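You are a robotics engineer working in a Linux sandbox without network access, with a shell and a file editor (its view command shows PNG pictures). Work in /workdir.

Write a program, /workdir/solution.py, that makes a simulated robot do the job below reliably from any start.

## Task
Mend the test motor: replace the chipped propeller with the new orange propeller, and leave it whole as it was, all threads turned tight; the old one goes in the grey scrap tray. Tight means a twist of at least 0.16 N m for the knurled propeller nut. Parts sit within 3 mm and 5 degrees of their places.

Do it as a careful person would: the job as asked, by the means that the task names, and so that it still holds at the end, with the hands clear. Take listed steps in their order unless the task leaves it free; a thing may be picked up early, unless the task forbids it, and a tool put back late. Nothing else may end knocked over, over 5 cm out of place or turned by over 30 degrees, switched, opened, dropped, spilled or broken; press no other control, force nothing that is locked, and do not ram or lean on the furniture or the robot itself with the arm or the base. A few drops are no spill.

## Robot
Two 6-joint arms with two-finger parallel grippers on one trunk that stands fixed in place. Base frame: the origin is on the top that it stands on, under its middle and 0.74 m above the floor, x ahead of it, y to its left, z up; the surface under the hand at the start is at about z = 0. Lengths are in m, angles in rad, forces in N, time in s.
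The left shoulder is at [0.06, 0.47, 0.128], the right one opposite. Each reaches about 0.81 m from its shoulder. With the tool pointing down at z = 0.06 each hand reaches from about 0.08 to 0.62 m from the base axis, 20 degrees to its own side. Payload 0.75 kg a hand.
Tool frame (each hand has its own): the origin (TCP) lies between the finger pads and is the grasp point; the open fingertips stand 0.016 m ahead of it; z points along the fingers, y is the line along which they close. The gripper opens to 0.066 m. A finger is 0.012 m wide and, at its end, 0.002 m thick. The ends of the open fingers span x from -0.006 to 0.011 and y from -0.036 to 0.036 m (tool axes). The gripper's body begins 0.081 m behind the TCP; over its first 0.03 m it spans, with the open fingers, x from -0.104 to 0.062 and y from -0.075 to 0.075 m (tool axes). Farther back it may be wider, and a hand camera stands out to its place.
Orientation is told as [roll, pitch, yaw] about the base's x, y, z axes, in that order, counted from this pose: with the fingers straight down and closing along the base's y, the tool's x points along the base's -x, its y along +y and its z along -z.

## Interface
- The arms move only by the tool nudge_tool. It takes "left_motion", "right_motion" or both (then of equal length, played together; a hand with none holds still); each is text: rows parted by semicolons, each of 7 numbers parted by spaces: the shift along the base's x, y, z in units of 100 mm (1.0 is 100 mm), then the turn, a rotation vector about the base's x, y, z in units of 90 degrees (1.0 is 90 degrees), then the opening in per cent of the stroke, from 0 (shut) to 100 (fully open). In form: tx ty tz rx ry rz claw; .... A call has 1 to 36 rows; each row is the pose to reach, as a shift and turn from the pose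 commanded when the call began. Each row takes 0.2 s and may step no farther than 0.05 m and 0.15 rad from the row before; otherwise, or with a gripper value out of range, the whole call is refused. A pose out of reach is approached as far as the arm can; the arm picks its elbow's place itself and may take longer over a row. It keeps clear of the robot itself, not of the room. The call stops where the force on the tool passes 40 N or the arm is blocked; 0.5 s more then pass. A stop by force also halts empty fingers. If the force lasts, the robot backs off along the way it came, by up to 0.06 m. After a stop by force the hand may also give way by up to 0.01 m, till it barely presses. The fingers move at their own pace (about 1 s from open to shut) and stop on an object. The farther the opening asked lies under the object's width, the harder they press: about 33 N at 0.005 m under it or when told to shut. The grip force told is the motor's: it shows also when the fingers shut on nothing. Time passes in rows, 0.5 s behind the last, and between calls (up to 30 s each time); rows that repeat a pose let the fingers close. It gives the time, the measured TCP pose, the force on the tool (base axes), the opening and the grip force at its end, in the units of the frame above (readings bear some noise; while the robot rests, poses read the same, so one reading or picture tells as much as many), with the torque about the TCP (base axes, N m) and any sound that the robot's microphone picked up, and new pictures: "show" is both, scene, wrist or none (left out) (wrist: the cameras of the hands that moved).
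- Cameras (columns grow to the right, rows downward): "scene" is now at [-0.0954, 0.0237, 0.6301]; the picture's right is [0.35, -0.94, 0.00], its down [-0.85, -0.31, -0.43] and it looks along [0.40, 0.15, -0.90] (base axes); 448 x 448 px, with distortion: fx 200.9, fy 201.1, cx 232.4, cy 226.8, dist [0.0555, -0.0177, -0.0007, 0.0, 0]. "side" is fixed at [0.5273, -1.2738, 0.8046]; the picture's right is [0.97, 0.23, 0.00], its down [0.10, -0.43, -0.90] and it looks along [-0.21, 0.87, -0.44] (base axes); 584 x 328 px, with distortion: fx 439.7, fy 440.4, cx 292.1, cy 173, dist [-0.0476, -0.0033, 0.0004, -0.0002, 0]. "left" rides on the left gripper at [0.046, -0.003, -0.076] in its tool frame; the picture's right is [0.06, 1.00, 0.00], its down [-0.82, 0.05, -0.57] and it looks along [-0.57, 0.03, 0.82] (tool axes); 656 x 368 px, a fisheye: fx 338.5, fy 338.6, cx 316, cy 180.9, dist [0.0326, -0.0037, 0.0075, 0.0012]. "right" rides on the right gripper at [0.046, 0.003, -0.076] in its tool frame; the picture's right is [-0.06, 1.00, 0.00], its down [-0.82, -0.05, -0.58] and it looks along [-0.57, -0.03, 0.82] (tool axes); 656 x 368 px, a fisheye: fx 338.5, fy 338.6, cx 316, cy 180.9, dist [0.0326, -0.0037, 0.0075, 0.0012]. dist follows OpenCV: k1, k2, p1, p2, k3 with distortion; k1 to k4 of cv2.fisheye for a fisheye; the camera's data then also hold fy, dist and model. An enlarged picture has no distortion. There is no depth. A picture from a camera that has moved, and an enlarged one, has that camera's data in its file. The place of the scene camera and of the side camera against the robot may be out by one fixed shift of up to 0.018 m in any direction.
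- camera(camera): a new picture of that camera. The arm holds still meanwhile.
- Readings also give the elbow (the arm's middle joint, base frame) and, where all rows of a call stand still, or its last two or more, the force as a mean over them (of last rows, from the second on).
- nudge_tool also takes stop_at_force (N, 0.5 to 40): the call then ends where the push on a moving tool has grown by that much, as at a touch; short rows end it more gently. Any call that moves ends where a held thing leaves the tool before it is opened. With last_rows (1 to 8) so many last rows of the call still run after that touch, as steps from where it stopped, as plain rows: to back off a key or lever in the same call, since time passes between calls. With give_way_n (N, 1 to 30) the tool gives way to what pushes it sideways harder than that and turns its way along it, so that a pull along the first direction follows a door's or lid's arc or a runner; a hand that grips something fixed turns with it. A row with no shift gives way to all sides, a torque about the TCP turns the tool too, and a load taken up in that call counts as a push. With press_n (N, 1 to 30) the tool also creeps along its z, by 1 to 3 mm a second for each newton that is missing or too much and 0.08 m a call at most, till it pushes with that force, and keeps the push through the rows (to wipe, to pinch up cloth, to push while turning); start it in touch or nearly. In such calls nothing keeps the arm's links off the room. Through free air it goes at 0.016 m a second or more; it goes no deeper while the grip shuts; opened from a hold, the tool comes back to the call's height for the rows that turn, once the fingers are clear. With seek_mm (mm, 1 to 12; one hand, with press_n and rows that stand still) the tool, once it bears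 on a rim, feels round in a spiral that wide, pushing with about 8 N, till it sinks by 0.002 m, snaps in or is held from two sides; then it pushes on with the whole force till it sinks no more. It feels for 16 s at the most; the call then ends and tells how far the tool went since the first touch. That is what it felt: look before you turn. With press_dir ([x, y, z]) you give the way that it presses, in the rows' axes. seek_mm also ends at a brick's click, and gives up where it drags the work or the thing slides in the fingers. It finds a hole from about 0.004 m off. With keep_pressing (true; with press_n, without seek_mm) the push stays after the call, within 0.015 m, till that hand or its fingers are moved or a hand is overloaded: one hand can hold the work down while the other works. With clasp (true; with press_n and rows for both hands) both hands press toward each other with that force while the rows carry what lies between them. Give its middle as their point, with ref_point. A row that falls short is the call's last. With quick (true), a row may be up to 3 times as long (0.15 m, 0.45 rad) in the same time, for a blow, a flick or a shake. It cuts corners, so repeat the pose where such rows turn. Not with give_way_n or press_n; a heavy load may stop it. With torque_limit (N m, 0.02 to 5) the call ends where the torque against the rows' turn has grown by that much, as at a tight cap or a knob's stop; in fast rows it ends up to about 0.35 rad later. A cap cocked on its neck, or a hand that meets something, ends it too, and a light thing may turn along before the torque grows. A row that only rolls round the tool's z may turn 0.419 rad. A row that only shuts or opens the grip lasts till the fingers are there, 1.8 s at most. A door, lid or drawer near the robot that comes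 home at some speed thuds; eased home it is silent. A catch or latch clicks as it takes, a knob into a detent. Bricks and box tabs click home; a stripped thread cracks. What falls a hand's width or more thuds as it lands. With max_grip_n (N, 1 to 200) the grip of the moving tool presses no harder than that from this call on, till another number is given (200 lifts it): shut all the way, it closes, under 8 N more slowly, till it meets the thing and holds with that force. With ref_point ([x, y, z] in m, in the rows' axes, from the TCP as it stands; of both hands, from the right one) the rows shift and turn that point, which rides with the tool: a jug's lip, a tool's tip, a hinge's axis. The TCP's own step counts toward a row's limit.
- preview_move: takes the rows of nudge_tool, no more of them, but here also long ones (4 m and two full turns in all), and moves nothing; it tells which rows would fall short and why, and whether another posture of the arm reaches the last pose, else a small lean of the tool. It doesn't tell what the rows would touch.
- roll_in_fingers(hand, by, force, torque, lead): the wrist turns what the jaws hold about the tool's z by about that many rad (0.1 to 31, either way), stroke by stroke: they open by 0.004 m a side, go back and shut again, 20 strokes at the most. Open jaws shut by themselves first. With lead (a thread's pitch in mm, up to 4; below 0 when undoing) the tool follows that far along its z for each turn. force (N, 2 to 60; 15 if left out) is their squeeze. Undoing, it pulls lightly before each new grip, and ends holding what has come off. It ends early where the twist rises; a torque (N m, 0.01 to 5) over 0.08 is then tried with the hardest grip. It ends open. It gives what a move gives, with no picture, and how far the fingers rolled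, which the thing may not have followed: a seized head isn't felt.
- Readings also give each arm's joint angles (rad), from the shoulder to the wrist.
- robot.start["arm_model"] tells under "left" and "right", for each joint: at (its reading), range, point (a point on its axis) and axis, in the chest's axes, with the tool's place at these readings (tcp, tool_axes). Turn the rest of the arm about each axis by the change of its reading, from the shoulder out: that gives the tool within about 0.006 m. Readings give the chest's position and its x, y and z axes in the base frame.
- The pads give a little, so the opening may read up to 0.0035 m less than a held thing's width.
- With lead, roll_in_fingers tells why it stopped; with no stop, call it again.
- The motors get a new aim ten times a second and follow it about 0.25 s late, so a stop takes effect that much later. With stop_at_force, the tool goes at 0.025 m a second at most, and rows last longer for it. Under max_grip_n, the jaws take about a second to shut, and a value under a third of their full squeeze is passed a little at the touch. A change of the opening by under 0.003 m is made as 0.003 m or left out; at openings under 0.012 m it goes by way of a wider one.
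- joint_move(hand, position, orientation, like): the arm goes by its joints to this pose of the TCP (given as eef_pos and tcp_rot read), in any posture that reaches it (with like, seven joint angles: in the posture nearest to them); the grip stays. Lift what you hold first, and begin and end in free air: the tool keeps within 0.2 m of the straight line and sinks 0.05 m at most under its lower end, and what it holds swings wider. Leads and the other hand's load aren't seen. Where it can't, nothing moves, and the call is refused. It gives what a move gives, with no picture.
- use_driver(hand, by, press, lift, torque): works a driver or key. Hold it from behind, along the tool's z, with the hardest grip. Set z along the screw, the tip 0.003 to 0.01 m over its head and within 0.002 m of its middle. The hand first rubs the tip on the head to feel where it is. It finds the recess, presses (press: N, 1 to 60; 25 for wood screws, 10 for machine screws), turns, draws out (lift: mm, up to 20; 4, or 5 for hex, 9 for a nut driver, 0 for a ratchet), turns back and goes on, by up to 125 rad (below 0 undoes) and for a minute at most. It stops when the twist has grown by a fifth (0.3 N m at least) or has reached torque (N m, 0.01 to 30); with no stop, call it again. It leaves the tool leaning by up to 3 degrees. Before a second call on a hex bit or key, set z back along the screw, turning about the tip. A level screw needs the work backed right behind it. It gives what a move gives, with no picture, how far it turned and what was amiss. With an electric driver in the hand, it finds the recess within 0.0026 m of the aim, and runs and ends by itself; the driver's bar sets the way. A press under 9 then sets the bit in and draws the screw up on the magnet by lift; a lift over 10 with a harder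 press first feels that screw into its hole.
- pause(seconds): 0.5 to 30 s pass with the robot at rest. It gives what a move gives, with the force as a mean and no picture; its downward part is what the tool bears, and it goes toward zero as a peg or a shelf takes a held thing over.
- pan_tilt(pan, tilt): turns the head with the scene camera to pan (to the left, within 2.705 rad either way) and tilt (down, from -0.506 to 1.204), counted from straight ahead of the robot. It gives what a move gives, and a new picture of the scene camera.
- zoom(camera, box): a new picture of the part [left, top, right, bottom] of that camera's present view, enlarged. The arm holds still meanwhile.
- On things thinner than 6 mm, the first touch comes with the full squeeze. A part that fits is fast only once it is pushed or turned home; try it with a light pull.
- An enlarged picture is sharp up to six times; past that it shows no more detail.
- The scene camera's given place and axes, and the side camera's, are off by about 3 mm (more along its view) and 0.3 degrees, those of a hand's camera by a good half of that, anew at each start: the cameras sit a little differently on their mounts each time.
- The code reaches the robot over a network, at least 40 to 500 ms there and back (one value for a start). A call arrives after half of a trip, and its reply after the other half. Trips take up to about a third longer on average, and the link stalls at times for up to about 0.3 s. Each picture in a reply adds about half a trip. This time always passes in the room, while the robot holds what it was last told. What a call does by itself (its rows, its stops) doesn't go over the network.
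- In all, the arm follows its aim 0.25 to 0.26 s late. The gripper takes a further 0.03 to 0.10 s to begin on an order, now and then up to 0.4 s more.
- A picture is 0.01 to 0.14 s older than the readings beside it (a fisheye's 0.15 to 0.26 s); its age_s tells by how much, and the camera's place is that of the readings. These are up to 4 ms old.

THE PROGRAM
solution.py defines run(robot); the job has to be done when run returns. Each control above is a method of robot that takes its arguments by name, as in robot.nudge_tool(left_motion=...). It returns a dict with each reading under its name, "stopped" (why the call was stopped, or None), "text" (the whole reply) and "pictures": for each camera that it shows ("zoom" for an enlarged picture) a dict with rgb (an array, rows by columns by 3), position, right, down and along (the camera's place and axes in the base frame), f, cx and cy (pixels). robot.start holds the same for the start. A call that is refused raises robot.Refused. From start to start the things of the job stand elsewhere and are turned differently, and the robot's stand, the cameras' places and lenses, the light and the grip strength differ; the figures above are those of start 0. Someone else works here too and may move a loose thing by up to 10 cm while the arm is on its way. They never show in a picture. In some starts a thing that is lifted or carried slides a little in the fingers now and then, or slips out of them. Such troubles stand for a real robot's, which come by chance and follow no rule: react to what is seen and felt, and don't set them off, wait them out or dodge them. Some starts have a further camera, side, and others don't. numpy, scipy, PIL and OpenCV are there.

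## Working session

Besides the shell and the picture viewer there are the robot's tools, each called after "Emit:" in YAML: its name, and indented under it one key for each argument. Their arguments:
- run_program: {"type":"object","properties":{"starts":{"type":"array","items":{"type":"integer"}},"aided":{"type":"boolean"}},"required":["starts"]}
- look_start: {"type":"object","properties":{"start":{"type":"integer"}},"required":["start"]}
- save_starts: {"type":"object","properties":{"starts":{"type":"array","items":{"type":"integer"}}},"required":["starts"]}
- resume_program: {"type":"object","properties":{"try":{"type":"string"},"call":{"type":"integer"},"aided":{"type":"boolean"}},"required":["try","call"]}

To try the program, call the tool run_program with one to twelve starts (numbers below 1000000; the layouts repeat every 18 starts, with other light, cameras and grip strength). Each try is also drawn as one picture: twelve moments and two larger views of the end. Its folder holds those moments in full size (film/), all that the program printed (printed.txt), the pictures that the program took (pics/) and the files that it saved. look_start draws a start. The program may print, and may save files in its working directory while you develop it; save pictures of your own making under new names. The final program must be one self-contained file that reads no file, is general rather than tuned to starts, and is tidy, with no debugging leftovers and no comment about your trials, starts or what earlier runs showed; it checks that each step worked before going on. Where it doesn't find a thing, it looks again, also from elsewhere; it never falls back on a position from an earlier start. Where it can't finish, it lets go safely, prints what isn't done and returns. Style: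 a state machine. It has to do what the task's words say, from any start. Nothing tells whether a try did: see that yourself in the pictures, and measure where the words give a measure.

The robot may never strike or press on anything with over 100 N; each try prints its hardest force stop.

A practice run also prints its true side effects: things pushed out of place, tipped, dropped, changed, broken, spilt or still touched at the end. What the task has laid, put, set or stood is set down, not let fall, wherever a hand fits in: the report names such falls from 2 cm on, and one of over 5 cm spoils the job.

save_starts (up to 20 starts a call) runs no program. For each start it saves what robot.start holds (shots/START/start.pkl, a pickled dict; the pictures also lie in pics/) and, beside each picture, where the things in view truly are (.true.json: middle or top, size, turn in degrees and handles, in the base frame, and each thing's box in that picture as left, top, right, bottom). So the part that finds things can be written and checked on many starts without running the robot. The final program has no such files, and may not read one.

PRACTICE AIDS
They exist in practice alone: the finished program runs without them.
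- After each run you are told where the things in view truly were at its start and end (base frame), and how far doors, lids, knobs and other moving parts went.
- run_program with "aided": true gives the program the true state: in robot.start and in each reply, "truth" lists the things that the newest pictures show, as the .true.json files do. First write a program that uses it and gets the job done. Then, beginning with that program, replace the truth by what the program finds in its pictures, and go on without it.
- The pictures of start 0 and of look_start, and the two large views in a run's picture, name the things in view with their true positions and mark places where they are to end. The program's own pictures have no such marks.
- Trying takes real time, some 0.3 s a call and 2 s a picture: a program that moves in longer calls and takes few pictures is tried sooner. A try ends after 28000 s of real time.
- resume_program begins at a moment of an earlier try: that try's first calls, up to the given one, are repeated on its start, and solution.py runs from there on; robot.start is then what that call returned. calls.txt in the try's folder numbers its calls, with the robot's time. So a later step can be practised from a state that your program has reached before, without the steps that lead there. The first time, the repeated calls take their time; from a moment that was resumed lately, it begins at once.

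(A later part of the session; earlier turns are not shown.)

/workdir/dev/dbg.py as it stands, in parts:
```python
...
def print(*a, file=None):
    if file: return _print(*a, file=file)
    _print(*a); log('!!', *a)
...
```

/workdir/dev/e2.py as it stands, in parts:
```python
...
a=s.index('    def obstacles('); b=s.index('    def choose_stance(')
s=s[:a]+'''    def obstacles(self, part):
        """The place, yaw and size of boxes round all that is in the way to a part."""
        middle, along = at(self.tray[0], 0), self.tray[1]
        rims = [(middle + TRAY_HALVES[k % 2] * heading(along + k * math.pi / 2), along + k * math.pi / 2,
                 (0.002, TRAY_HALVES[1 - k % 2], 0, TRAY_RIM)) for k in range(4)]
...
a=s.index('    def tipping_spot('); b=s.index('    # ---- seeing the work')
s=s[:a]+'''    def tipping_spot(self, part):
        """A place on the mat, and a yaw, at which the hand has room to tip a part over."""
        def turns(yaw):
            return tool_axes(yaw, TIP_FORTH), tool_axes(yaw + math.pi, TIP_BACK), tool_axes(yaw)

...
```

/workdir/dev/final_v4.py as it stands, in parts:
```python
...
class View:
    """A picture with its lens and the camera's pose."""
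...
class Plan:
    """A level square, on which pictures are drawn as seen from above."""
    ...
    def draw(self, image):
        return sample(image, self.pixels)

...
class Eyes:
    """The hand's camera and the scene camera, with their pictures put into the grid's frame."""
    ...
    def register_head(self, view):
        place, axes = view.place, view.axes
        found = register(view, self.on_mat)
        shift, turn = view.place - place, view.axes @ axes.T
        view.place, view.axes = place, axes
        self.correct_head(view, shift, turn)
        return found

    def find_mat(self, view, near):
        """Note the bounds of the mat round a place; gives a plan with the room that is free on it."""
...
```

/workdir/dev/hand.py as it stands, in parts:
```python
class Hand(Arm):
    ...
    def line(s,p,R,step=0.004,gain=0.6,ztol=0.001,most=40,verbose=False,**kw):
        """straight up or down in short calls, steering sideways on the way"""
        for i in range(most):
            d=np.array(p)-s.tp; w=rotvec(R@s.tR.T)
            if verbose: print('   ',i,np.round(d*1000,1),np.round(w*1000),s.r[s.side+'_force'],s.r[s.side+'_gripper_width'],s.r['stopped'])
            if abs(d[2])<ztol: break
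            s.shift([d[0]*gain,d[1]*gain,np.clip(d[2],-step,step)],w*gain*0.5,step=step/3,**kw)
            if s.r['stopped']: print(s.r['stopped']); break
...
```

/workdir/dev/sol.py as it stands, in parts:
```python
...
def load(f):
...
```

View /workdir/runs/080_start920/film.png

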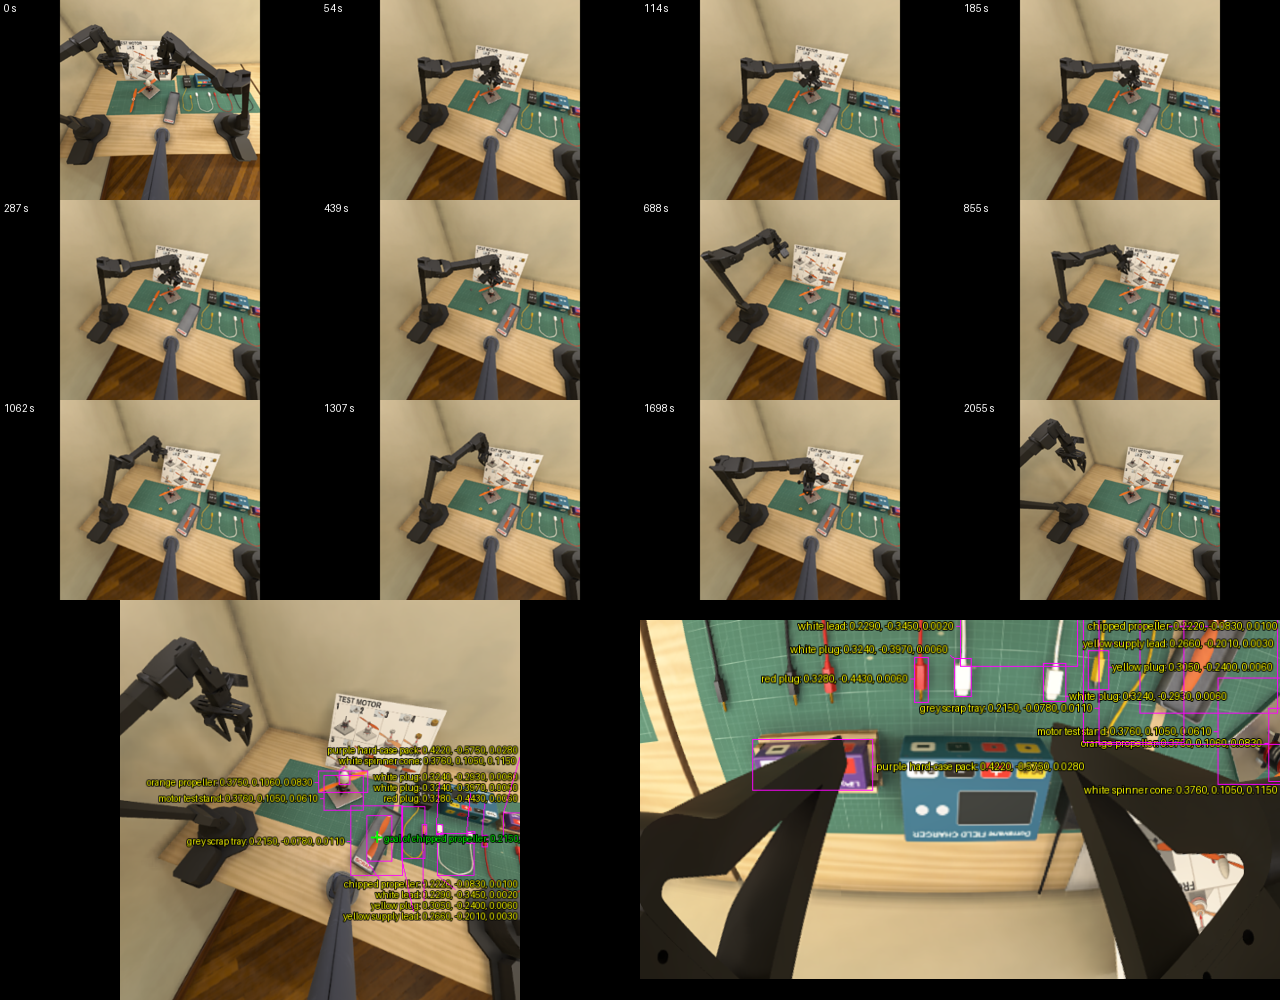

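```bash
cd /workdir; sed -n 1330,1345p solution.py; sed -n 1717,1736p solution.py; sed -n 1754,1767p solution.py; cd runs/080_start920; python3 - <<'P'
import glob,os,cv2,json,numpy as np
fs=sorted(glob.glob('pics/*.png'),key=lambda f:int(os.path.basename(f).split('_')[0]))
fs=[f for f in fs if int(os.path.basename(f).split('_')[0])>360]
print(len(fs))
ims=[]
for f in fs[:80]:
    j=json.load(open(f[:-4]+'.json'))
    im=cv2.resize(cv2.imread(f),(190,140),interpolation=cv2.INTER_AREA)
    cv2.putText(im,os.path.basename(f)[:-4]+' %.2f %.2f'%tuple(j['position'][:2]),(2,12),0,0.4,(255,0,255),1)
    ims.append(im)
cv2.imwrite('/tmp/a.png',np.vstack([np.hstack(ims[k:k+10]) for k in range(0,80,10)]))
P
```

```text
        gap = min(wall - left, body[:, 2].min(), *(box_gap(hand, *box) for box in obstacles))
        tips = [part.place + side * (part.width / 2 + 0.011) * axes[:, 1] for side in (-1, 1)]
        if gap < -0.004 or self.in_tray(tips[0]) != self.in_tray(tips[1]):
            return math.inf
        ray = np.linspace(part.place, off + axes @ self.eyes.mount, 25)[4:14]
        sight = min(box_gap(ray, *box) for box in obstacles)
        leaflet = np.min(self.eyes.mat[1, 0] - 0.035 + 0.6 * hand[:, 2] - hand[:, 0])
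        shortfalls = -gap, 0.006 - gap, 0.02 - gap, 0.012 - sight, 0.015 - leaflet
        return float(np.maximum(shortfalls, 0) @ [1000, 150, 20, 60, 40])

    def reaches(self, place, axes):
        """Whether the hand can stand off from a place ahead on the table, and go down to it, with these axes."""
        arm, off = self.arm, standing_off(place, axes)
        return (arm.wrist(off, axes)[0] > 0 and FOLDED < arm.stretch(off, axes) < STRETCH + 0.05
                and arm.can_take(pinching(place, axes), axes))

    def set_aside(self, part):
        part.place, part.yaw = self.free_spot(part)
        self.lay_down(part)

    def pick_up(self, part):
        part = self.crowding(part) or part
        way = self.sight(part)
        if way is None:
            self.lost = part
            raise Trouble("it is not where it was")
        self.lift(part, *way)

    def lay_flat(self, part):
        spot, yaw = self.tipping_spot(part)
        yaw += math.pi * (self.hold_pitch < 0)
        self.travel(at(spot, 0.06), yaw, self.hold_pitch)
        self.eyes.look()
        self.tip_down(part, spot, yaw, self.hold_pitch)
        self.back_away()

    def put_on(self, part):
        arm, (yaw, pitch) = self.arm, self.stance
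        aside = heading(nearest(yaw + math.pi / 2, bearing(arm.shoulder - self.stand), math.pi))
        self.over_motor(TRAVEL_HEIGHT, yaw, self.hold_pitch, 0.015 * heading(yaw) + 0.045 * aside)
        self.check_hold()
        self.see_shaft()
        if not any(self.thread(part, attempt) for attempt in range(3)):
            self.awkward = True
            raise Trouble("it does not go onto the shaft")
        self.release()
        part.place, self.lost = self.stand, part
        if not self.mount(part):
            raise Trouble("it does not show on the shaft")

175
```

View /tmp/a.png

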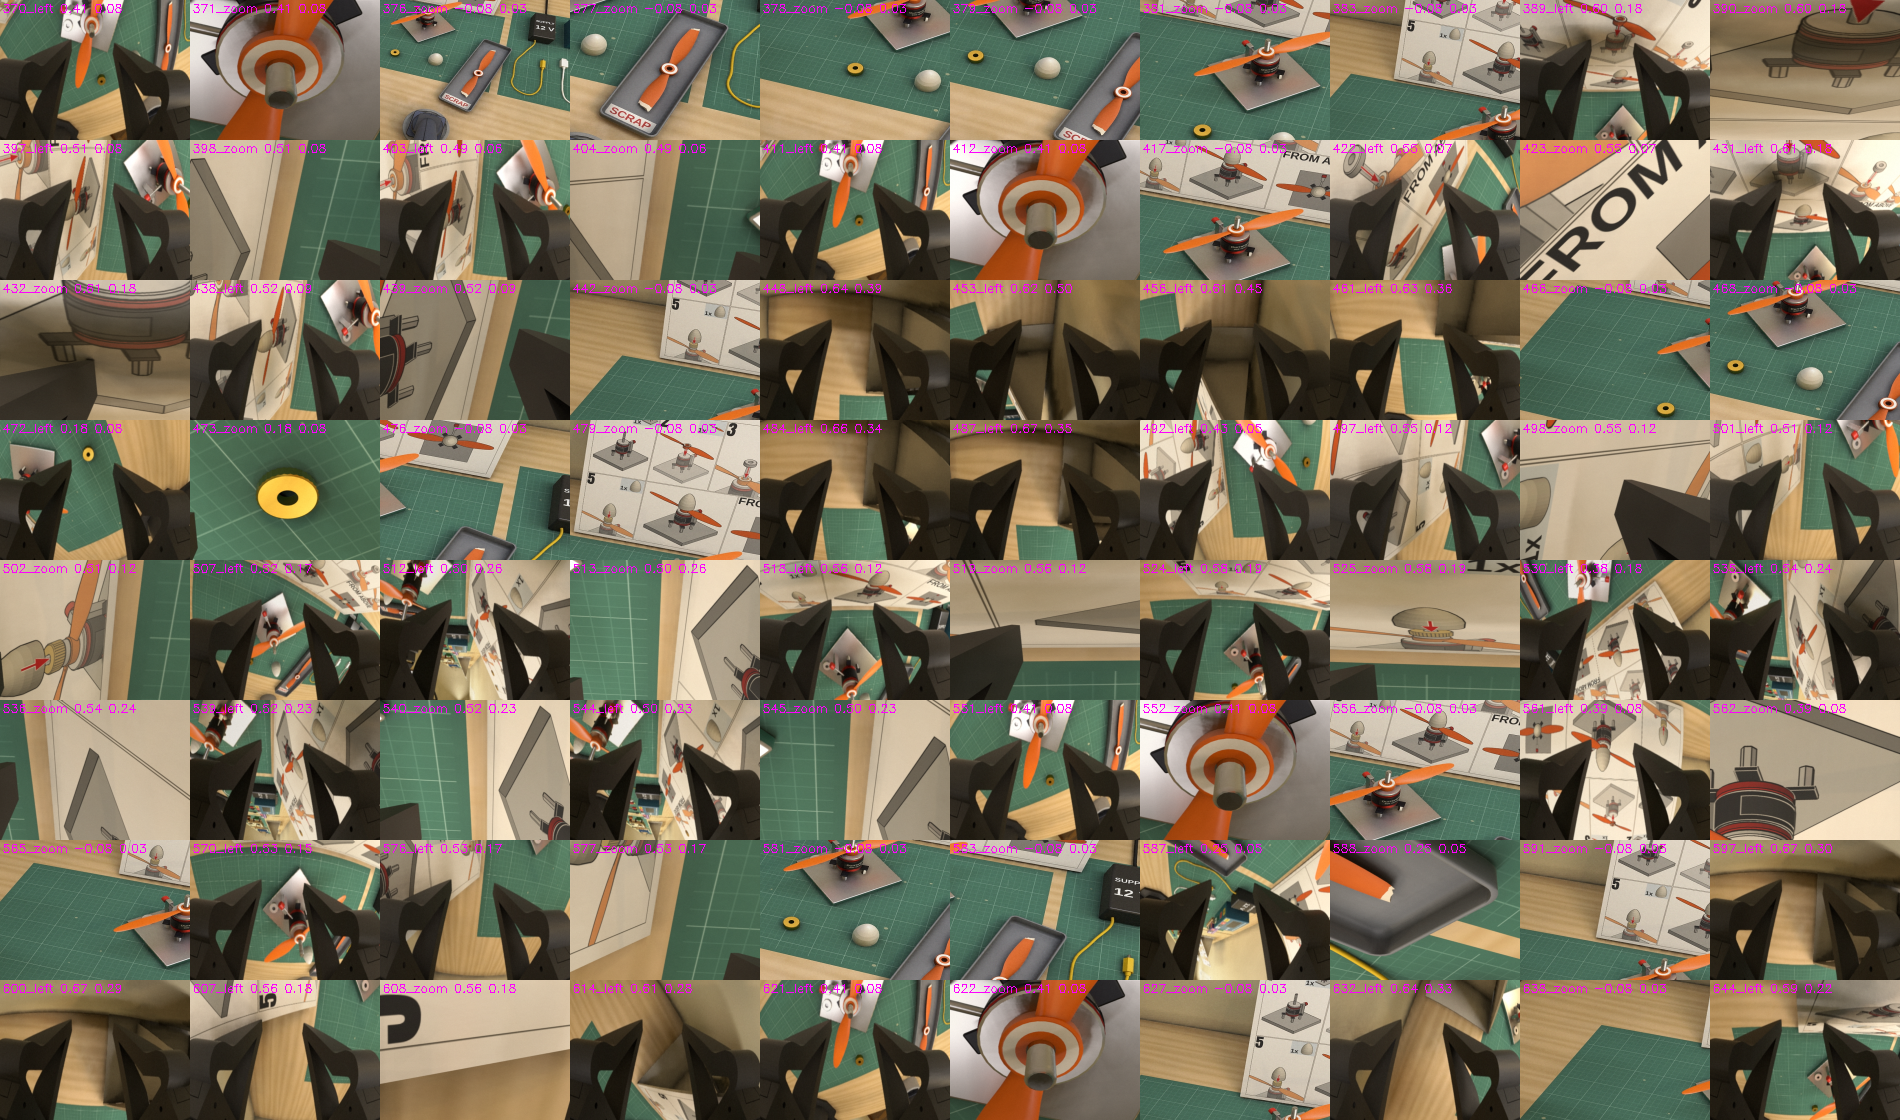

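```bash
cd /workdir; ls shots/0 shots/0/pics; python3 - <<'P'
import json,glob
j=json.load(open(glob.glob('/workdir/shots/2/pics/*scene*.true.json')[0]))
for t in (j if isinstance(j,list) else j.get('things',j)):
    if 'leaflet' in str(t) or 'mat' in str(t): print(t)
P
cat dev/ed.py; cat dev/dbg.py | head -80; cat dev/f_drop.py; ls dev/sol
```

```text
shots/0:
pics
start.pkl

shots/0/pics:
000_left.json
000_left.png
000_left.true.json
000_right.json
000_right.png
000_right.true.json
000_scene.json
000_scene.png
000_scene.true.json
000_side.json
000_side.png
000_side.true.json
{'name': 'leaflet', 'centre': [0.593, 0.125, 0.133], 'size': [0.42, 0.193, 0.265], 'yaw': -91.0, 'tilt': 0, 'foot_top_z': [0.0, 0.265], 'box': [184, 87, 295, 192]}
def sub(f, a, b):
    f='/workdir/dev/'+{'J':'sol/p7_job.py','A':'sol/p5_arm.py','F':'sol/p4_find.py','E':'sol/p6_eyes.py','V':'sol/p1_view.py','H':'sol/p0_head.py','G':'sol/p2_grid.py','X':'sol/p3_edges.py','D':'dbg.py'}.get(f,f)
    s=open(f).read(); assert s.count(a)==1, (f,s.count(a),a); open(f,'w').write(s.replace(a,b))


# ================= development wrapper
import pickle, traceback, os
np.set_printoptions(precision=1, suppress=True, linewidth=200)
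RESUME = None
TINT = [0, 0]
FAULT = None
def log(*a):
    with open('log.txt', 'a') as f: print(*a, file=f)
_print = print
def print(*a, file=None):
    if file: return _print(*a, file=file)
    _print(*a); log('!!', *a)
class Proxy:
    def __init__(s, robot):
        s._r = robot; s.start = robot.start; s.Refused = robot.Refused; s.t = robot.start.get('time_s', 0); s.truth = {}; s.n = 0
    def __getattr__(s, k):
        f = getattr(s._r, k)
        def g(**kw):
            r = f(**kw); s.t = r.get('time_s', s.t); s.n += 1
            for o in r.get('truth') or []: s.truth[o['name']] = dict(o, t=s.t)
            for l in r.get('text', '').split('\n'):
                if 'sound' in l.lower() or 'heard' in l.lower(): log('      SOUND', s.t, l, {k: v for k, v in r.items() if 'hear' in k or 'sound' in k})
            if any('out of reach' in x for x in r): log('      SHORT', s.t, k, [v for x, v in r.items() if 'out of reach' in x])
            if r.get('stopped'): log('      STOP', s.t, k, r['stopped'])
            return r
        return g
def mm(x): return np.round(np.asarray(x, float) * 1000, 1)
def wrap(owner, name, after):
    f = owner[name] if isinstance(owner, dict) else getattr(owner, name)
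    def g(*a, **k):
        r = f(*a, **k)
        try: after(r, *a, **k)
        except Exception: traceback.print_exc()
        return r
    if isinstance(owner, dict): owner[name] = g
    else: setattr(owner, name, g)
def run(robot):
    P = Proxy(robot); G = globals(); G = Job.work.__globals__
    def say(*a): log('   ', *a)
    wrap(Eyes, 'look', lambda r, e: say('look', P.t, e.fixed, mm(e.arm.place_error), np.degrees(turn_of(e.arm.axes_error)), 'tcp', mm(e.arm.place)))
    wrap(G, 'blade_direction', lambda r, *a: say('blades', round(math.degrees(r[0]), 1), round(r[1], 2)))
    wrap(G, 'find_rectangle', lambda r, v, g, sp, h, *a: h is TRAY_HALVES and say('trayshare', round(r[2], 2)))
    wrap(G, 'tint_round', lambda r, *a: TINT.__setitem__(slice(None), r))
    wrap(G, 'countersink', lambda r, *a: say('sink', round(r, 1)))
    def swung(r, j, tips, *a):
        if isinstance(tips, Part): tips = a[0]
        P.camera(camera='scene'); o = P.truth.get('thick washer' if j.washer.upside_down else 'knurled propeller nut'); say('swing', P.t, 'tips', mm(j.arm.place + j.arm.axes @ PINCH), 'aim', mm(tips), 'pitch', round(math.degrees(pitch_of(j.arm.axes))), 'F', j.arm.force, 'NU', o and (o['t'], mm(o['centre']), o['tilt']))
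    wrap(Job, 'swing', swung); wrap(Job, 'tip_down', swung); wrap(Job, 'tipping_spot', lambda r, *a: say('tipspot', mm(r[0]), round(math.degrees(r[1]))))
    wrap(G, 'find_lock', lambda r, *a: say('lock', np.degrees(r)))
    wrap(G, 'likeness', lambda r, *a: say('likeness', round(r, 2)))
    _rest = Arm.come_to_rest
    def come_to_rest(a):
        p, st = a.read_place, a.still; _rest(a)
        if not st and np.abs(a.read_place - p).max() > 0.0004: say('creep', mm(a.read_place - p))
    Arm.come_to_rest = come_to_rest
    import zlib
    def pose(v):
        with open('poses.txt', 'a') as f: f.write(f'{zlib.crc32(np.ascontiguousarray(v.rgb).tobytes())} {P.t} ' + ' '.join(f'{x:.6f}' for x in np.r_[v.place, v.axes.ravel()]) + '\n')
    for nm in ('look', 'close_up', 'overview'): wrap(Eyes, nm, lambda r, *a, **k: pose(r))
    wrap(G, 'ring_tilt', lambda r, v, rad, m, *a: say('tilt', mm(r[0] - m), round(math.degrees(r[1]), 1)))
    wrap(G, 'ring_on_shaft', lambda r, *a: say('onshaft', mm(r[0]), round(r[1], 2)))
    wrap(G, 'find_ring', lambda r, v, rad, g, *a, **k: len(rad) == 1 and say('tip', mm(r[0][:2]), 'd', mm(r[0] - g)[:2], round(r[1], 2)))
    wrap(Arm, 'press', lambda r, a, *b, **k: say('press', P.t, r, 'tcp', mm(a.place), 'F', a.force, mm(a.width)))
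    wrap(G, 'find_plate', lambda r, *a: say('plate', mm(r[0][:2]), round(math.degrees(r[1]), 1), round(r[2], 2)))
    wrap(Part, 'find', lambda r, p, v, g, *a, **k: (k.get('cell') != 0.0006 and a[-1] != 0.0007) and say('find', p.name, mm(r[0]), 'd', mm(r[0] - g), round(r[1], 2)))
    wrap(Part, 'recognise', lambda r, p, v, g, *a, **k: say('recog', p.name, round(r, 2), 'tint %.2f %.2f' % tuple(TINT)))
    wrap(Part, 'lie', lambda r, p, v, g, *a, **k: k.get("cell") != 0.0007 and r[0].tilt and say('lie', p.name, mm(r[0].place), round(math.degrees(r[0].yaw)), round(math.degrees(r[0].tilt)), round(r[1], 2)))
    wrap(Job, 'approach', lambda r, j, p, *a, **k: say('approach', mm(p.place), np.degrees(r)))
    wrap(Job, 'likely_places', lambda r, *a: say('likely', [mm(x) for x in r]))
    wrap(Job, 'see_tray', lambda r, j, *a: say('tray', mm(j.tray[0]), round(math.degrees(j.tray[1]), 1)))
    wrap(Job, 'check_hold', lambda r, j: say('hold', r, mm(j.hold), round(math.degrees(j.hold_skew), 1)))
    wrap(Job, 'choose_stance', lambda r, j: say('stance', np.degrees(j.stance), 'mount', mm(j.eyes.mount - j.eyes.told_mount), round(j.eyes.mount_fit, 2), 'mat', mm(j.eyes.mat).ravel()))
    wrap(Arm, 'slide', lambda r, a, p, *b, **k: say('slide', P.t, r, mm(p - a.place), 'z', mm(a.place[2]), 'F', a.force))
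    wrap(Arm, 'settle', lambda r, a, p, *b, **k: say('settle', P.t, mm(p - a.place)))
    wrap(Arm, 'grip', lambda r, a, g, *b: say('grip', P.t, mm(g), mm(a.width), 'tcp', mm(a.place), 'F', a.force))
    wrap(Arm, 'roll', lambda r, a, to, **k: say('roll', P.t, round(to, 2), round(a.joints[ROLL], 3), 'T', a.twist, 'tcp', mm(a.place), 'F', a.force, mm(a.width)))
    if RESUME:
        job = pickle.load(open(RESUME, 'rb')) if False else None
import random, time
rnd = random.Random(int(abs(P.start['left_eef_pos'][0]) * 1e6))
_sa = job.set_aside
done = []
def set_aside(part):
    if part is job.nut and not done:
        done.append(1)
        h = rnd.uniform(0.15, 0.185)
        job.arm.go(at(job.arm.place, h), job.arm.axes, pace=0.015)
        say('DROP at', h)
        job.arm.grip(0.03)
        P.pause(seconds=3)
        job.arm.grip(0)
        job.arm.least_width = part.width - 0.004
    return _sa(part)
job.set_aside = set_aside
p0_head.py
p1_view.py
p2_grid.py
p3_edges.py
p4_find.py
p5_arm.py
p6_eyes.py
p7_job.py
```

```bash
cd /workdir; sed -n 646,910p solution.py
```

```text
class Arm:
    """An arm steered by its joints, so that their sag and friction can be made up for.

    place and axes are the tool's true pose: the reading with the error that the camera last showed.
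    """

    def __init__(self, robot, side):
        self.robot, self.side = robot, side
        model = robot.start["arm_model"][side]
        chest, frame = np.array(robot.start["chest position"]), np.array(robot.start["chest axes"]).T
        self.pivots = chest + np.array(model["point"])[JOINTS] @ frame.T
        self.hinges = unit(np.array(model["axis"])[JOINTS] @ frame.T)
        self.rest, self.ranges = np.array(model["at"])[JOINTS], np.array(model["range"])[JOINTS].T
        self.rest_place = chest + frame @ model["tcp"]
        self.rest_axes = Rotation.from_matrix(frame @ np.array(model["tool_axes"]).T).as_matrix()
        self.shoulder = self.pivots[SHOULDER]
        self.place_error, self.axes_error = np.zeros(3), np.eye(3)
        self.learnt_lag = np.zeros((2, 6))
        self.opening, self.heard = 100, ""
        self.least_width = -1.0              # under this the fingers have lost what they carry
        self.note(robot.start)
        self.aim = None

    def note(self, reply):
        def read(name):
            return np.array(reply[f"{self.side}_{name}"], float)

        self.read_place = read("eef_pos")
        self.read_axes = Rotation.from_euler("xyz", read("tcp_rot")).as_matrix() @ FINGERS_DOWN
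        self.joints = self.solve(self.read_place, self.read_axes, read("joint angles")[JOINTS])
        self.force, self.twist = read("force"), float(read("wrist_torque")[2])
        self.width, self.still = float(read("gripper_width")), False
        self.heard += str(reply.get("heard") or "")

    def come_to_rest(self):
        """Pictures are older than their readings, so they are taken only once the arm has stood for a while."""
        if not self.still:
            self.note(self.robot.pause(seconds=0.5))
            self.still = True

    @property
    def place(self):
        return self.read_place + self.place_error

    @property
    def axes(self):
        return self.axes_error @ self.read_axes

    def forward(self, joints):
        """The tool's place and axes, and their slopes, at these joint angles."""
        axes, shift, pivots, hinges = np.eye(3), np.zeros(3), [], []
        for pivot, hinge, change in zip(self.pivots, self.hinges, joints - self.rest):
            pivots.append(axes @ pivot + shift)
            hinges.append(axes @ hinge)
            turn = turn_by(hinge * change)
            shift, axes = shift + axes @ (pivot - turn @ pivot), axes @ turn
        place = axes @ self.rest_place + shift
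        return place, axes @ self.rest_axes, np.hstack([np.cross(hinges, place - np.array(pivots)), hinges]).T

    def solve(self, place, axes, joints):
        joints = joints.copy()
        for _ in range(40):
            here, facing, slopes = self.forward(joints)
            error = np.r_[place - here, turn_of(axes @ facing.T)]
            if np.abs(error).max() < 1e-6:
                break
            step = np.linalg.solve(slopes.T @ slopes + 1e-6 * np.eye(6), slopes.T @ error)
            joints += step * min(1.0, 0.2 / np.abs(step).max())
        return joints

    def posture(self, place, axes):
        """Joint angles that put the tool truly at this pose."""
        seed = self.joints.copy()
        seed[0] = -bearing(place - self.shoulder)
        seed[ROLL] = nearest(yaw_of(axes) + seed[0])
        return self.solve(place - self.place_error, self.axes_error.T @ axes, seed)

    def wrist(self, place, axes):
        """The way from the shoulder to the wrist at this pose."""
        return place - self.place_error - HAND_LENGTH * self.axes_error.T @ axes[:, 2] - self.shoulder

    def stretch(self, place, axes):
        return float(np.linalg.norm(self.wrist(place, axes)))

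    def elbow_side(self, place, axes):
        """How far to the left the back of the elbow stands at this pose."""
        x, y, z = wrist = self.wrist(place, axes)
        slope = math.atan2(math.hypot(x, y), z) - math.acos(min(self.stretch(place, axes) / (2 * LINK_LENGTH), 1))
        back = turn_by(bearing(wrist) * UP) @ [LINK_LENGTH * math.sin(slope) - 0.085, 0.03, 0]
        return (self.shoulder + self.place_error + back)[1]

    def reaching(self, place, yaw, pitch=0.0, about=None, limit=STRETCH):
        """The tool's axes, with as little outward lean (about a level line) as brings the place within reach."""
        across = bearing(place - self.shoulder) - math.pi / 2
        hinge = heading(across if about is None else nearest(about, across, math.pi))
        for lean in np.arange(0, 0.7, 0.005):
            axes = turn_by(lean * hinge) @ tool_axes(yaw, pitch)
            if self.stretch(place, axes) < limit:
                return axes
        raise Trouble("a place is out of reach")

    def can_take(self, place, axes):
        """Whether a pose lies well within the arm's reach and the ranges of its joints."""
        if not FOLDED < self.stretch(place, axes) < STRETCH:
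            return False
        joints = self.posture(place, axes)
        return bool(np.all((joints > self.ranges[0] + 0.12) & (joints < self.ranges[1] - 0.12)))

    def roll_for(self, place, yaw):
        """The last joint's angle at which the tool has this yaw."""
        return nearest(yaw - bearing(place - self.shoulder))

    def lags(self, joints):
        """How far each joint's aim leads it when it moves backward (first row) or forward."""
        far = apart(self.forward(joints)[0], self.shoulder) - 0.26
        sag = np.array([-0.7, -11 - 60 * far, -7.5, 0, 1.5, 0]) / 1000
        friction = np.array([2.9, 14 + 25 * far, 8.5, 2.5, 5, 3]) / 1000
        return np.array([sag - friction, sag + friction]) + self.learnt_lag

    def send(self, rows, **options):
        """Play rows of shift, turn and opening; gives why they were stopped, if they were."""
        text = ";".join(" ".join(f"{x:.6f}" for x in (*shift * 10, *turn / (math.pi / 2), opening))
                        for shift, turn, opening in rows)
        try:
            reply = self.robot.nudge_tool(**{f"{self.side}_motion": text}, **options)
        except self.robot.Refused as refusal:
            self.aim = None
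            raise Trouble(f"a move was refused ({refusal})")
        self.note(reply)
        stopped = reply["stopped"] or next((key for key in reply if "out of reach" in key), None)
        if stopped:
            self.aim = None
        return stopped

    def take_aim(self):
        """Make the commanded pose known again: a move by the joints to where the arm already is."""
        self.aim = self.joints + self.lags(self.joints).mean(0)
        place, axes, _ = self.forward(self.aim)
        try:
            self.note(self.robot.joint_move(
                hand=self.side, position=place.tolist(), like=np.insert(self.aim, 2, 0).tolist(),
                orientation=Rotation.from_matrix(axes @ FINGERS_DOWN).as_euler("xyz").tolist()))
        except self.robot.Refused:
            self.aim = self.joints.copy()

    def follow(self, aims, openings=None, **options):
        """Aim the joints at these angles in turn, with rows between them where a step is too long."""
        if self.aim is None:
            self.take_aim()
        steps = []
        for before, aim, opening in zip([self.aim] + aims, aims, openings or [self.opening] * len(aims)):
            motion = self.forward((before + aim) / 2)[2] @ (aim - before)
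            count = math.ceil(max(np.linalg.norm(motion[:3]) / 0.045, np.linalg.norm(motion[3:]) / 0.14, 1))
            steps += [(before + (aim - before) * k / count, opening) for k in range(1, count + 1)]
        for first in range(0, len(steps), 22):
            place, axes, _ = self.forward(self.aim)
            poses = [(*self.forward(aim)[:2], opening) for aim, opening in steps[first:first + 22]]
            self.aim = steps[first + len(poses) - 1][0]
            stopped = self.send([(p - place, turn_of(a @ axes.T), opening) for p, a, opening in poses], **options)
            if stopped:
                raise Trouble(f"a move was stopped ({stopped})")
            if self.width < self.least_width:
                self.least_width = -1.0
                raise Trouble("it is no longer in the fingers")

    def sparing(self, move):
        """The same small move with the stiffest joints left still, where others can stand in."""
        slopes = self.forward(self.joints)[2] * np.array([5, 5, 1, 0.15, 0.15, 0.15])[:, None]
        free = np.ones(6, bool)
        for joint, least in ((SHOULDER, 0.004), (ELBOW, 0.002)):
            if abs(move[joint]) < least:
                free[joint] = False
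                move[free] += np.linalg.lstsq(slopes[:, free], slopes[:, joint] * move[joint], rcond=None)[0]
                move[joint] = 0
        return np.where(np.abs(move) < np.array([0.0005, 0, 0, 0.0015, 0.0015, 0.004]), 0, move)

    def go(self, place, axes, pace=0.025):
        """Move the wrist along a line, but not in toward the shoulder, each joint aimed ahead by its lag."""
        if self.aim is None:
            self.take_aim()
        start, goal = self.joints, self.posture(place, axes)
        if abs(goal[ROLL]) > ROLL_RANGE:
            raise Trouble("the wrist cannot turn that far")
        move, path = goal - start, []
        (here, facing, _), (there, to_face, _) = self.forward(start), self.forward(goal)
        turn = abs(move[ROLL] - move[0]) + np.linalg.norm(to_face[:, 2] - facing[:, 2])
        count = math.ceil(max(np.linalg.norm(there - here) / pace, turn / 0.11, 1))
        ends = np.array([here - HAND_LENGTH * facing[:, 2], there - HAND_LENGTH * to_face[:, 2]]) - self.shoulder
        for t in np.arange(1, count + 1) / count:
            between, wrist = self.forward(start + t * move)[1], [1 - t, t] @ ends
            wrist[:2] *= max(1.0, min([1 - t, t] @ np.hypot(*ends.T[:2]), 0.3) / np.hypot(*wrist[:2]))
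            path.append(self.solve(self.shoulder + wrist + HAND_LENGTH * between[:, 2], between, start + t * move))
        if count == 1:
            path = [start + self.sparing(move)]
        aims, lag = [], self.aim - start
        for before, joints in zip([start] + path, path):
            lags, way = self.lags(joints), np.sign(np.round(joints - before, 4))
            resting = 0.8 * np.clip(lag, *lags) + 0.2 * lags.mean(0)
            lag = np.where(way == 0, resting, np.where(way > 0, lags[1], lags[0]))
            aims.append(joints + lag)
        self.follow(aims)
        missed = np.clip(path[-1] - self.joints, -0.006, 0.006) * (0.45 if count == 1 else 0.2)
        self.learnt_lag = np.clip(self.learnt_lag + np.array([way < 0, way > 0]) * missed, -0.015, 0.015)

    def settle(self, place, axes, within=0.0005, height=0.001, tries=8):
        """Move till the tool is that near to a pose, or bears on something."""
        learnt = self.learnt_lag.copy()
        for _ in range(tries):
            if (apart(place, self.place) < within and abs(place[2] - self.place[2]) < height
                    and np.linalg.norm(turn_of(axes @ self.axes.T)) < 0.012 + 5 * within):
                return
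            self.go(place, axes, pace=0.01)
            if self.force[2] > 18:
                self.learnt_lag = learnt
                return

    def slide(self, place, axes, step=0.003):
        """Go up or down in short, steered steps; gives False where something is in the way."""
        way, learnt, stalls = np.sign(place[2] - self.place[2]), self.learnt_lag.copy(), 0
        for _ in range(40):
            height = self.place[2]
            left = (place[2] - height) * way
            if left < 0.0007:
                return True
            self.go(at(place, height + way * min(step, left)), axes)
            resistance = -way * self.force[2]
            stalls = stalls + 1 if resistance > 11 and (self.place[2] - height) * way < 0.4 * min(step, left) else 0
            if stalls > 1 or resistance > 22:
                break
        self.learnt_lag = learnt
        return False

    def press(self, force, until):
        """Push down harder and harder, up to a force, till that sound is heard; then draw back."""
        depth, stopped = 0.0, None
        while not stopped and until not in self.heard and self.force[2] < force and depth < 0.06:
            step = 0.002 if self.force[2] < 15 else 0.0012
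            depth, stopped = depth + step, self.send([(-step * UP, np.zeros(3), self.opening)])
        self.send([((depth + 0.012) * k / 4 * UP, np.zeros(3), self.opening) for k in range(1, 5)])
        self.aim = None

    def grip(self, gap, force=15):
        """Work the fingers, with the arm aimed so that it neither pushes nor sinks meanwhile."""
        if self.aim is None:
            self.take_aim()
        lags, before = self.lags(self.joints), self.opening
        aim = self.joints + np.clip(self.aim - self.joints, *(0.3 * lags + 0.7 * lags.mean(0)))
        self.opening, self.least_width = min(100.0, 100 * gap / FULL_GAP), -1.0
        self.follow([aim, aim], [before, self.opening], max_grip_n=force)

    def roll(self, to, pace=0.41, **options):
        """Turn the last joint alone to that angle; gives why it stopped short, if it did."""
        if self.aim is None:
            self.take_aim()
        angle = to - self.aim[ROLL]
        turn, count = self.forward(self.aim)[2][3:, ROLL] * angle, max(1, math.ceil(abs(angle) / pace))
        self.aim = np.r_[self.aim[:ROLL], to]
        return self.send([(np.zeros(3), turn * k / count, self.opening) for k in range(1, count + 1)], **options)


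# ---------------------------------------------------------------- looking

BENCH = np.array([0.34, 0.14, 0.0])      # the middle of what the arm can work on
BENCH_HALF = 0.34
```

```bash
cd /workdir; sed -n 80,140p dev/dbg.py; cat > dev/t_leaf.py <<'P'
import sys,pickle,json,glob,math,numpy as np,cv2,importlib.util
spec=importlib.util.spec_from_file_location('S','/workdir/dev/final_v4.py'); S=importlib.util.module_from_spec(spec); sys.modules['S']=S; spec.loader.exec_module(S)
import re,os
seen,out=pickle.load(open('/tmp/cast.pkl','rb'))
ims=[]
for lay in range(18):
    s=[k for k in seen if k%18==lay and k>=500][0]
    d,l0,l1,z=seen[s]
    p=json.load(open(z[:-4]+'.json')); p['rgb']=cv2.imread(z)[...,::-1]
    v=S.View(p)
    T={}
    for f in glob.glob(f'/workdir/shots/{lay}/pics/*.true.json'):
        j=json.load(open(f))
        for t in (j if isinstance(j,list) else j['things']): T[t['name']]=t
    e=S.Eyes.__new__(S.Eyes); e.mat=np.array([[-1.,-1],[1,1]]); e.head=v; e.head_shift=np.zeros(3); e.head_turn=np.eye(3)
    st=np.array(T['motor test stand']['centre'])
    v2=S.View(p)
    e.find_mat(v2,st); e.register_head(v2); e.find_mat(v2,st)
    L=T.get('leaflet')
    print(lay,s,np.round(e.mat.ravel(),3),np.round(e.head_shift,3),L and (L['centre'],L['size'],L['yaw'],'foot-mat %.3f'%(L['centre'][0]-L['size'][1]/2-e.mat[1,0]+e.head_shift[0])), 'stand',st[:2])
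    plan=S.Plan(v2,np.array([0.4,0.1,0]),0.4,0.003)
    im=np.ascontiguousarray(plan.draw(v2.rgb)[::-1,::-1,::-1]); y=int((0.8-e.mat[1,0])/0.003); cv2.line(im,(0,y),(266,y),(255,0,255)); ims.append(im)
cv2.imwrite('/tmp/a.png',np.vstack([np.hstack(ims[k:k+6]) for k in (0,6,12)]))
P
python3 dev/t_leaf.py
```

```text
        job = pickle.load(open(RESUME, 'rb')) if False else None
        job = Job.__new__(Job); job.__dict__ = unpack(pickle.load(open(RESUME, 'rb')), P)
    else:
        job = Job(P)
    try:
        if FAULT: exec(FAULT, dict(G, job=job, P=P, say=say, mm=mm))
    except SystemExit: return
    step = job.next_step; count = [0]
    def next_step():
        st, part = step(); count[0] += 1
        names = ('stand', 'nut', 'washer', 'spinner', 'propeller')
        log(f'== {count[0]} t={P.t} {st.name} {part.name if part else ""}', ' '.join(f"[{n.split()[0][:5]}{n.split()[-1][:3]} {mm(o['centre'])} {o['yaw']:.0f} {o['tilt']:.0f}]" for n, o in P.truth.items() if any(k in n for k in names) and 'centre' in o))
        pickle.dump(pack(job), open(f'state{count[0]}.pkl', 'wb'))
        return st, part
    job.next_step = next_step
    try: job.work()
    except SystemExit: pass
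def pack(job):
    parts = [k for k, v in job.__dict__.items() if isinstance(v, Part) and k not in ('held', 'lost')]
    def p(v):
        if isinstance(v, Part): return ('PART', [k for k in parts if getattr(job, k) is v][0])
        if isinstance(v, (Arm, Eyes, View, Plan)): return ('OBJ', type(v).__name__, {k: p(x) for k, x in v.__dict__.items() if k not in ('robot', 'arm', 'tone')})
        if isinstance(v, list): return [p(x) for x in v]
        return v
    return {k: p(v) for k, v in job.__dict__.items() if k not in ('robot', 'visits', 'troubles') and k not in parts and not callable(v)}, {k: getattr(job, k).__dict__ for k in parts}
def unpack(data, robot):
    d, ps = data; parts = {}
    for k, v in ps.items(): parts[k] = Part.__new__(Part); parts[k].__dict__ = dict(v, tilt=v.get('tilt', 0.0))
    def u(v):
        if isinstance(v, tuple) and len(v) and isinstance(v[0], str) and v[0] == 'PART': return parts[v[1]]
        if isinstance(v, tuple) and len(v) and isinstance(v[0], str) and v[0] == 'OBJ':
            c = dict(Arm=Arm, Eyes=Eyes, View=View, Plan=Plan)[v[1]]; o = c.__new__(c); o.__dict__ = {k: u(x) for k, x in v[2].items()}
            if c is View: o.tone = 50 * np.log(o.rgb.astype(np.float32) + 12)
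            return o
        if isinstance(v, list): return [u(x) for x in v]
        return v
    d = {k: u(v) for k, v in d.items()}; d.update(parts, robot=robot, visits=Counter(), troubles=(Trouble, getattr(robot, 'Refused', Trouble), ValueError, cv2.error))
    d.setdefault('dropped', False); d.setdefault('home', None); d.setdefault('lock_sides', [d['blade_yaw'] - math.pi / 2] if d['blade_yaw'] else None); d.setdefault('tip_missed', False); d['arm'].__dict__.setdefault('least_width', -1.0); d.pop('nut_upside_down', False)
    d['arm'].robot = d['eyes'].robot = robot; d['eyes'].arm = d['arm']
    return d
0 504 [ 0.172 -0.178  0.517  0.368] [ 0.023 -0.008 -0.001] ([0.573, 0.118, 0.133], [0.42, 0.193, 0.265], -95.0, 'foot-mat -0.017') stand [0.325 0.084]
1 505 [ 0.223 -0.178  0.565  0.368] [ 0.022 -0.009 -0.003] None stand [0.273 0.125]
2 506 [ 0.172 -0.127  0.517  0.419] [ 0.022 -0.01  -0.   ] ([0.593, 0.125, 0.133], [0.42, 0.193, 0.265], -91.0, 'foot-mat 0.001') stand [0.376 0.106]
3 507 [ 0.172 -0.178  0.517  0.368] [ 0.019 -0.011  0.002] None stand [0.255 0.153]
4 508 [ 0.223 -0.178  0.568  0.368] [0.014 0.    0.006] ([0.636, -0.004, 0.133], [0.42, 0.193, 0.265], -87.0, 'foot-mat -0.015') stand [0.431 0.086]
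5 509 [ 0.172 -0.178  0.52   0.368] [ 0.016 -0.     0.005] ([0.597, 0.072, 0.133], [0.42, 0.193, 0.265], -92.0, 'foot-mat -0.004') stand [0.388 0.048]
6 510 [ 0.223 -0.178  0.568  0.368] [ 0.018  0.    -0.001] ([0.629, 0.175, 0.133], [0.42, 0.193, 0.265], -85.0, 'foot-mat -0.018') stand [0.289 0.057]
7 511 [ 0.172 -0.127  0.517  0.419] [0.02  0.001 0.006] None stand [0.315 0.146]
8 602 [ 0.223 -0.178  0.568  0.368] [ 0.011  0.    -0.002] ([0.632, 0.106, 0.133], [0.42, 0.193, 0.265], -88.0, 'foot-mat -0.021') stand [0.369 0.073]
9 603 [ 0.223 -0.178  0.568  0.368] [ 0.009 -0.007  0.002] ([0.653, 0.069, 0.133], [0.42, 0.193, 0.265], -90.0, 'foot-mat -0.002') stand [0.444 0.046]
10 604 [ 0.172 -0.178  0.511  0.368] [ 0.022 -0.01   0.002] ([0.566, 0.057, 0.133], [0.42, 0.193, 0.265], -88.0, 'foot-mat -0.019') stand [0.344 0.117]
11 605 [ 0.223 -0.079  0.565  0.467] [ 0.022 -0.011  0.005] ([0.623, 0.198, 0.133], [0.42, 0.193, 0.265], -91.0, 'foot-mat -0.017') stand [0.344 0.16 ]
12 606 [ 0.223 -0.178  0.568  0.368] [0.018 0.001 0.004] ([0.629, 0.012, 0.133], [0.42, 0.193, 0.265], -86.0, 'foot-mat -0.018') stand [0.375 0.141]
13 607 [ 0.172 -0.178  0.517  0.368] [-0.02  -0.006  0.   ] ([0.618, 0.117, 0.133], [0.42, 0.193, 0.265], -87.0, 'foot-mat -0.016') stand [0.326 0.129]
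14 500 [ 0.223 -0.178  0.565  0.368] [ 0.015 -0.004  0.   ] ([0.624, -0.004, 0.133], [0.42, 0.193, 0.265], -88.0, 'foot-mat -0.023') stand [0.411 0.073]
15 501 [ 0.223 -0.178  0.568  0.368] [ 0.012 -0.005  0.006] ([0.618, 0.097, 0.133], [0.42, 0.193, 0.265], -86.0, 'foot-mat -0.034') stand [0.382 0.099]
16 502 [ 0.223 -0.178  0.568  0.368] [ 0.013 -0.005  0.001] ([0.612, 0.149, 0.133], [0.42, 0.193, 0.265], -93.0, 'foot-mat -0.040') stand [0.348 0.085]
17 503 [ 0.223 -0.079  0.565  0.467] [ 0.012 -0.009  0.001] None stand [0.265 0.255]
```

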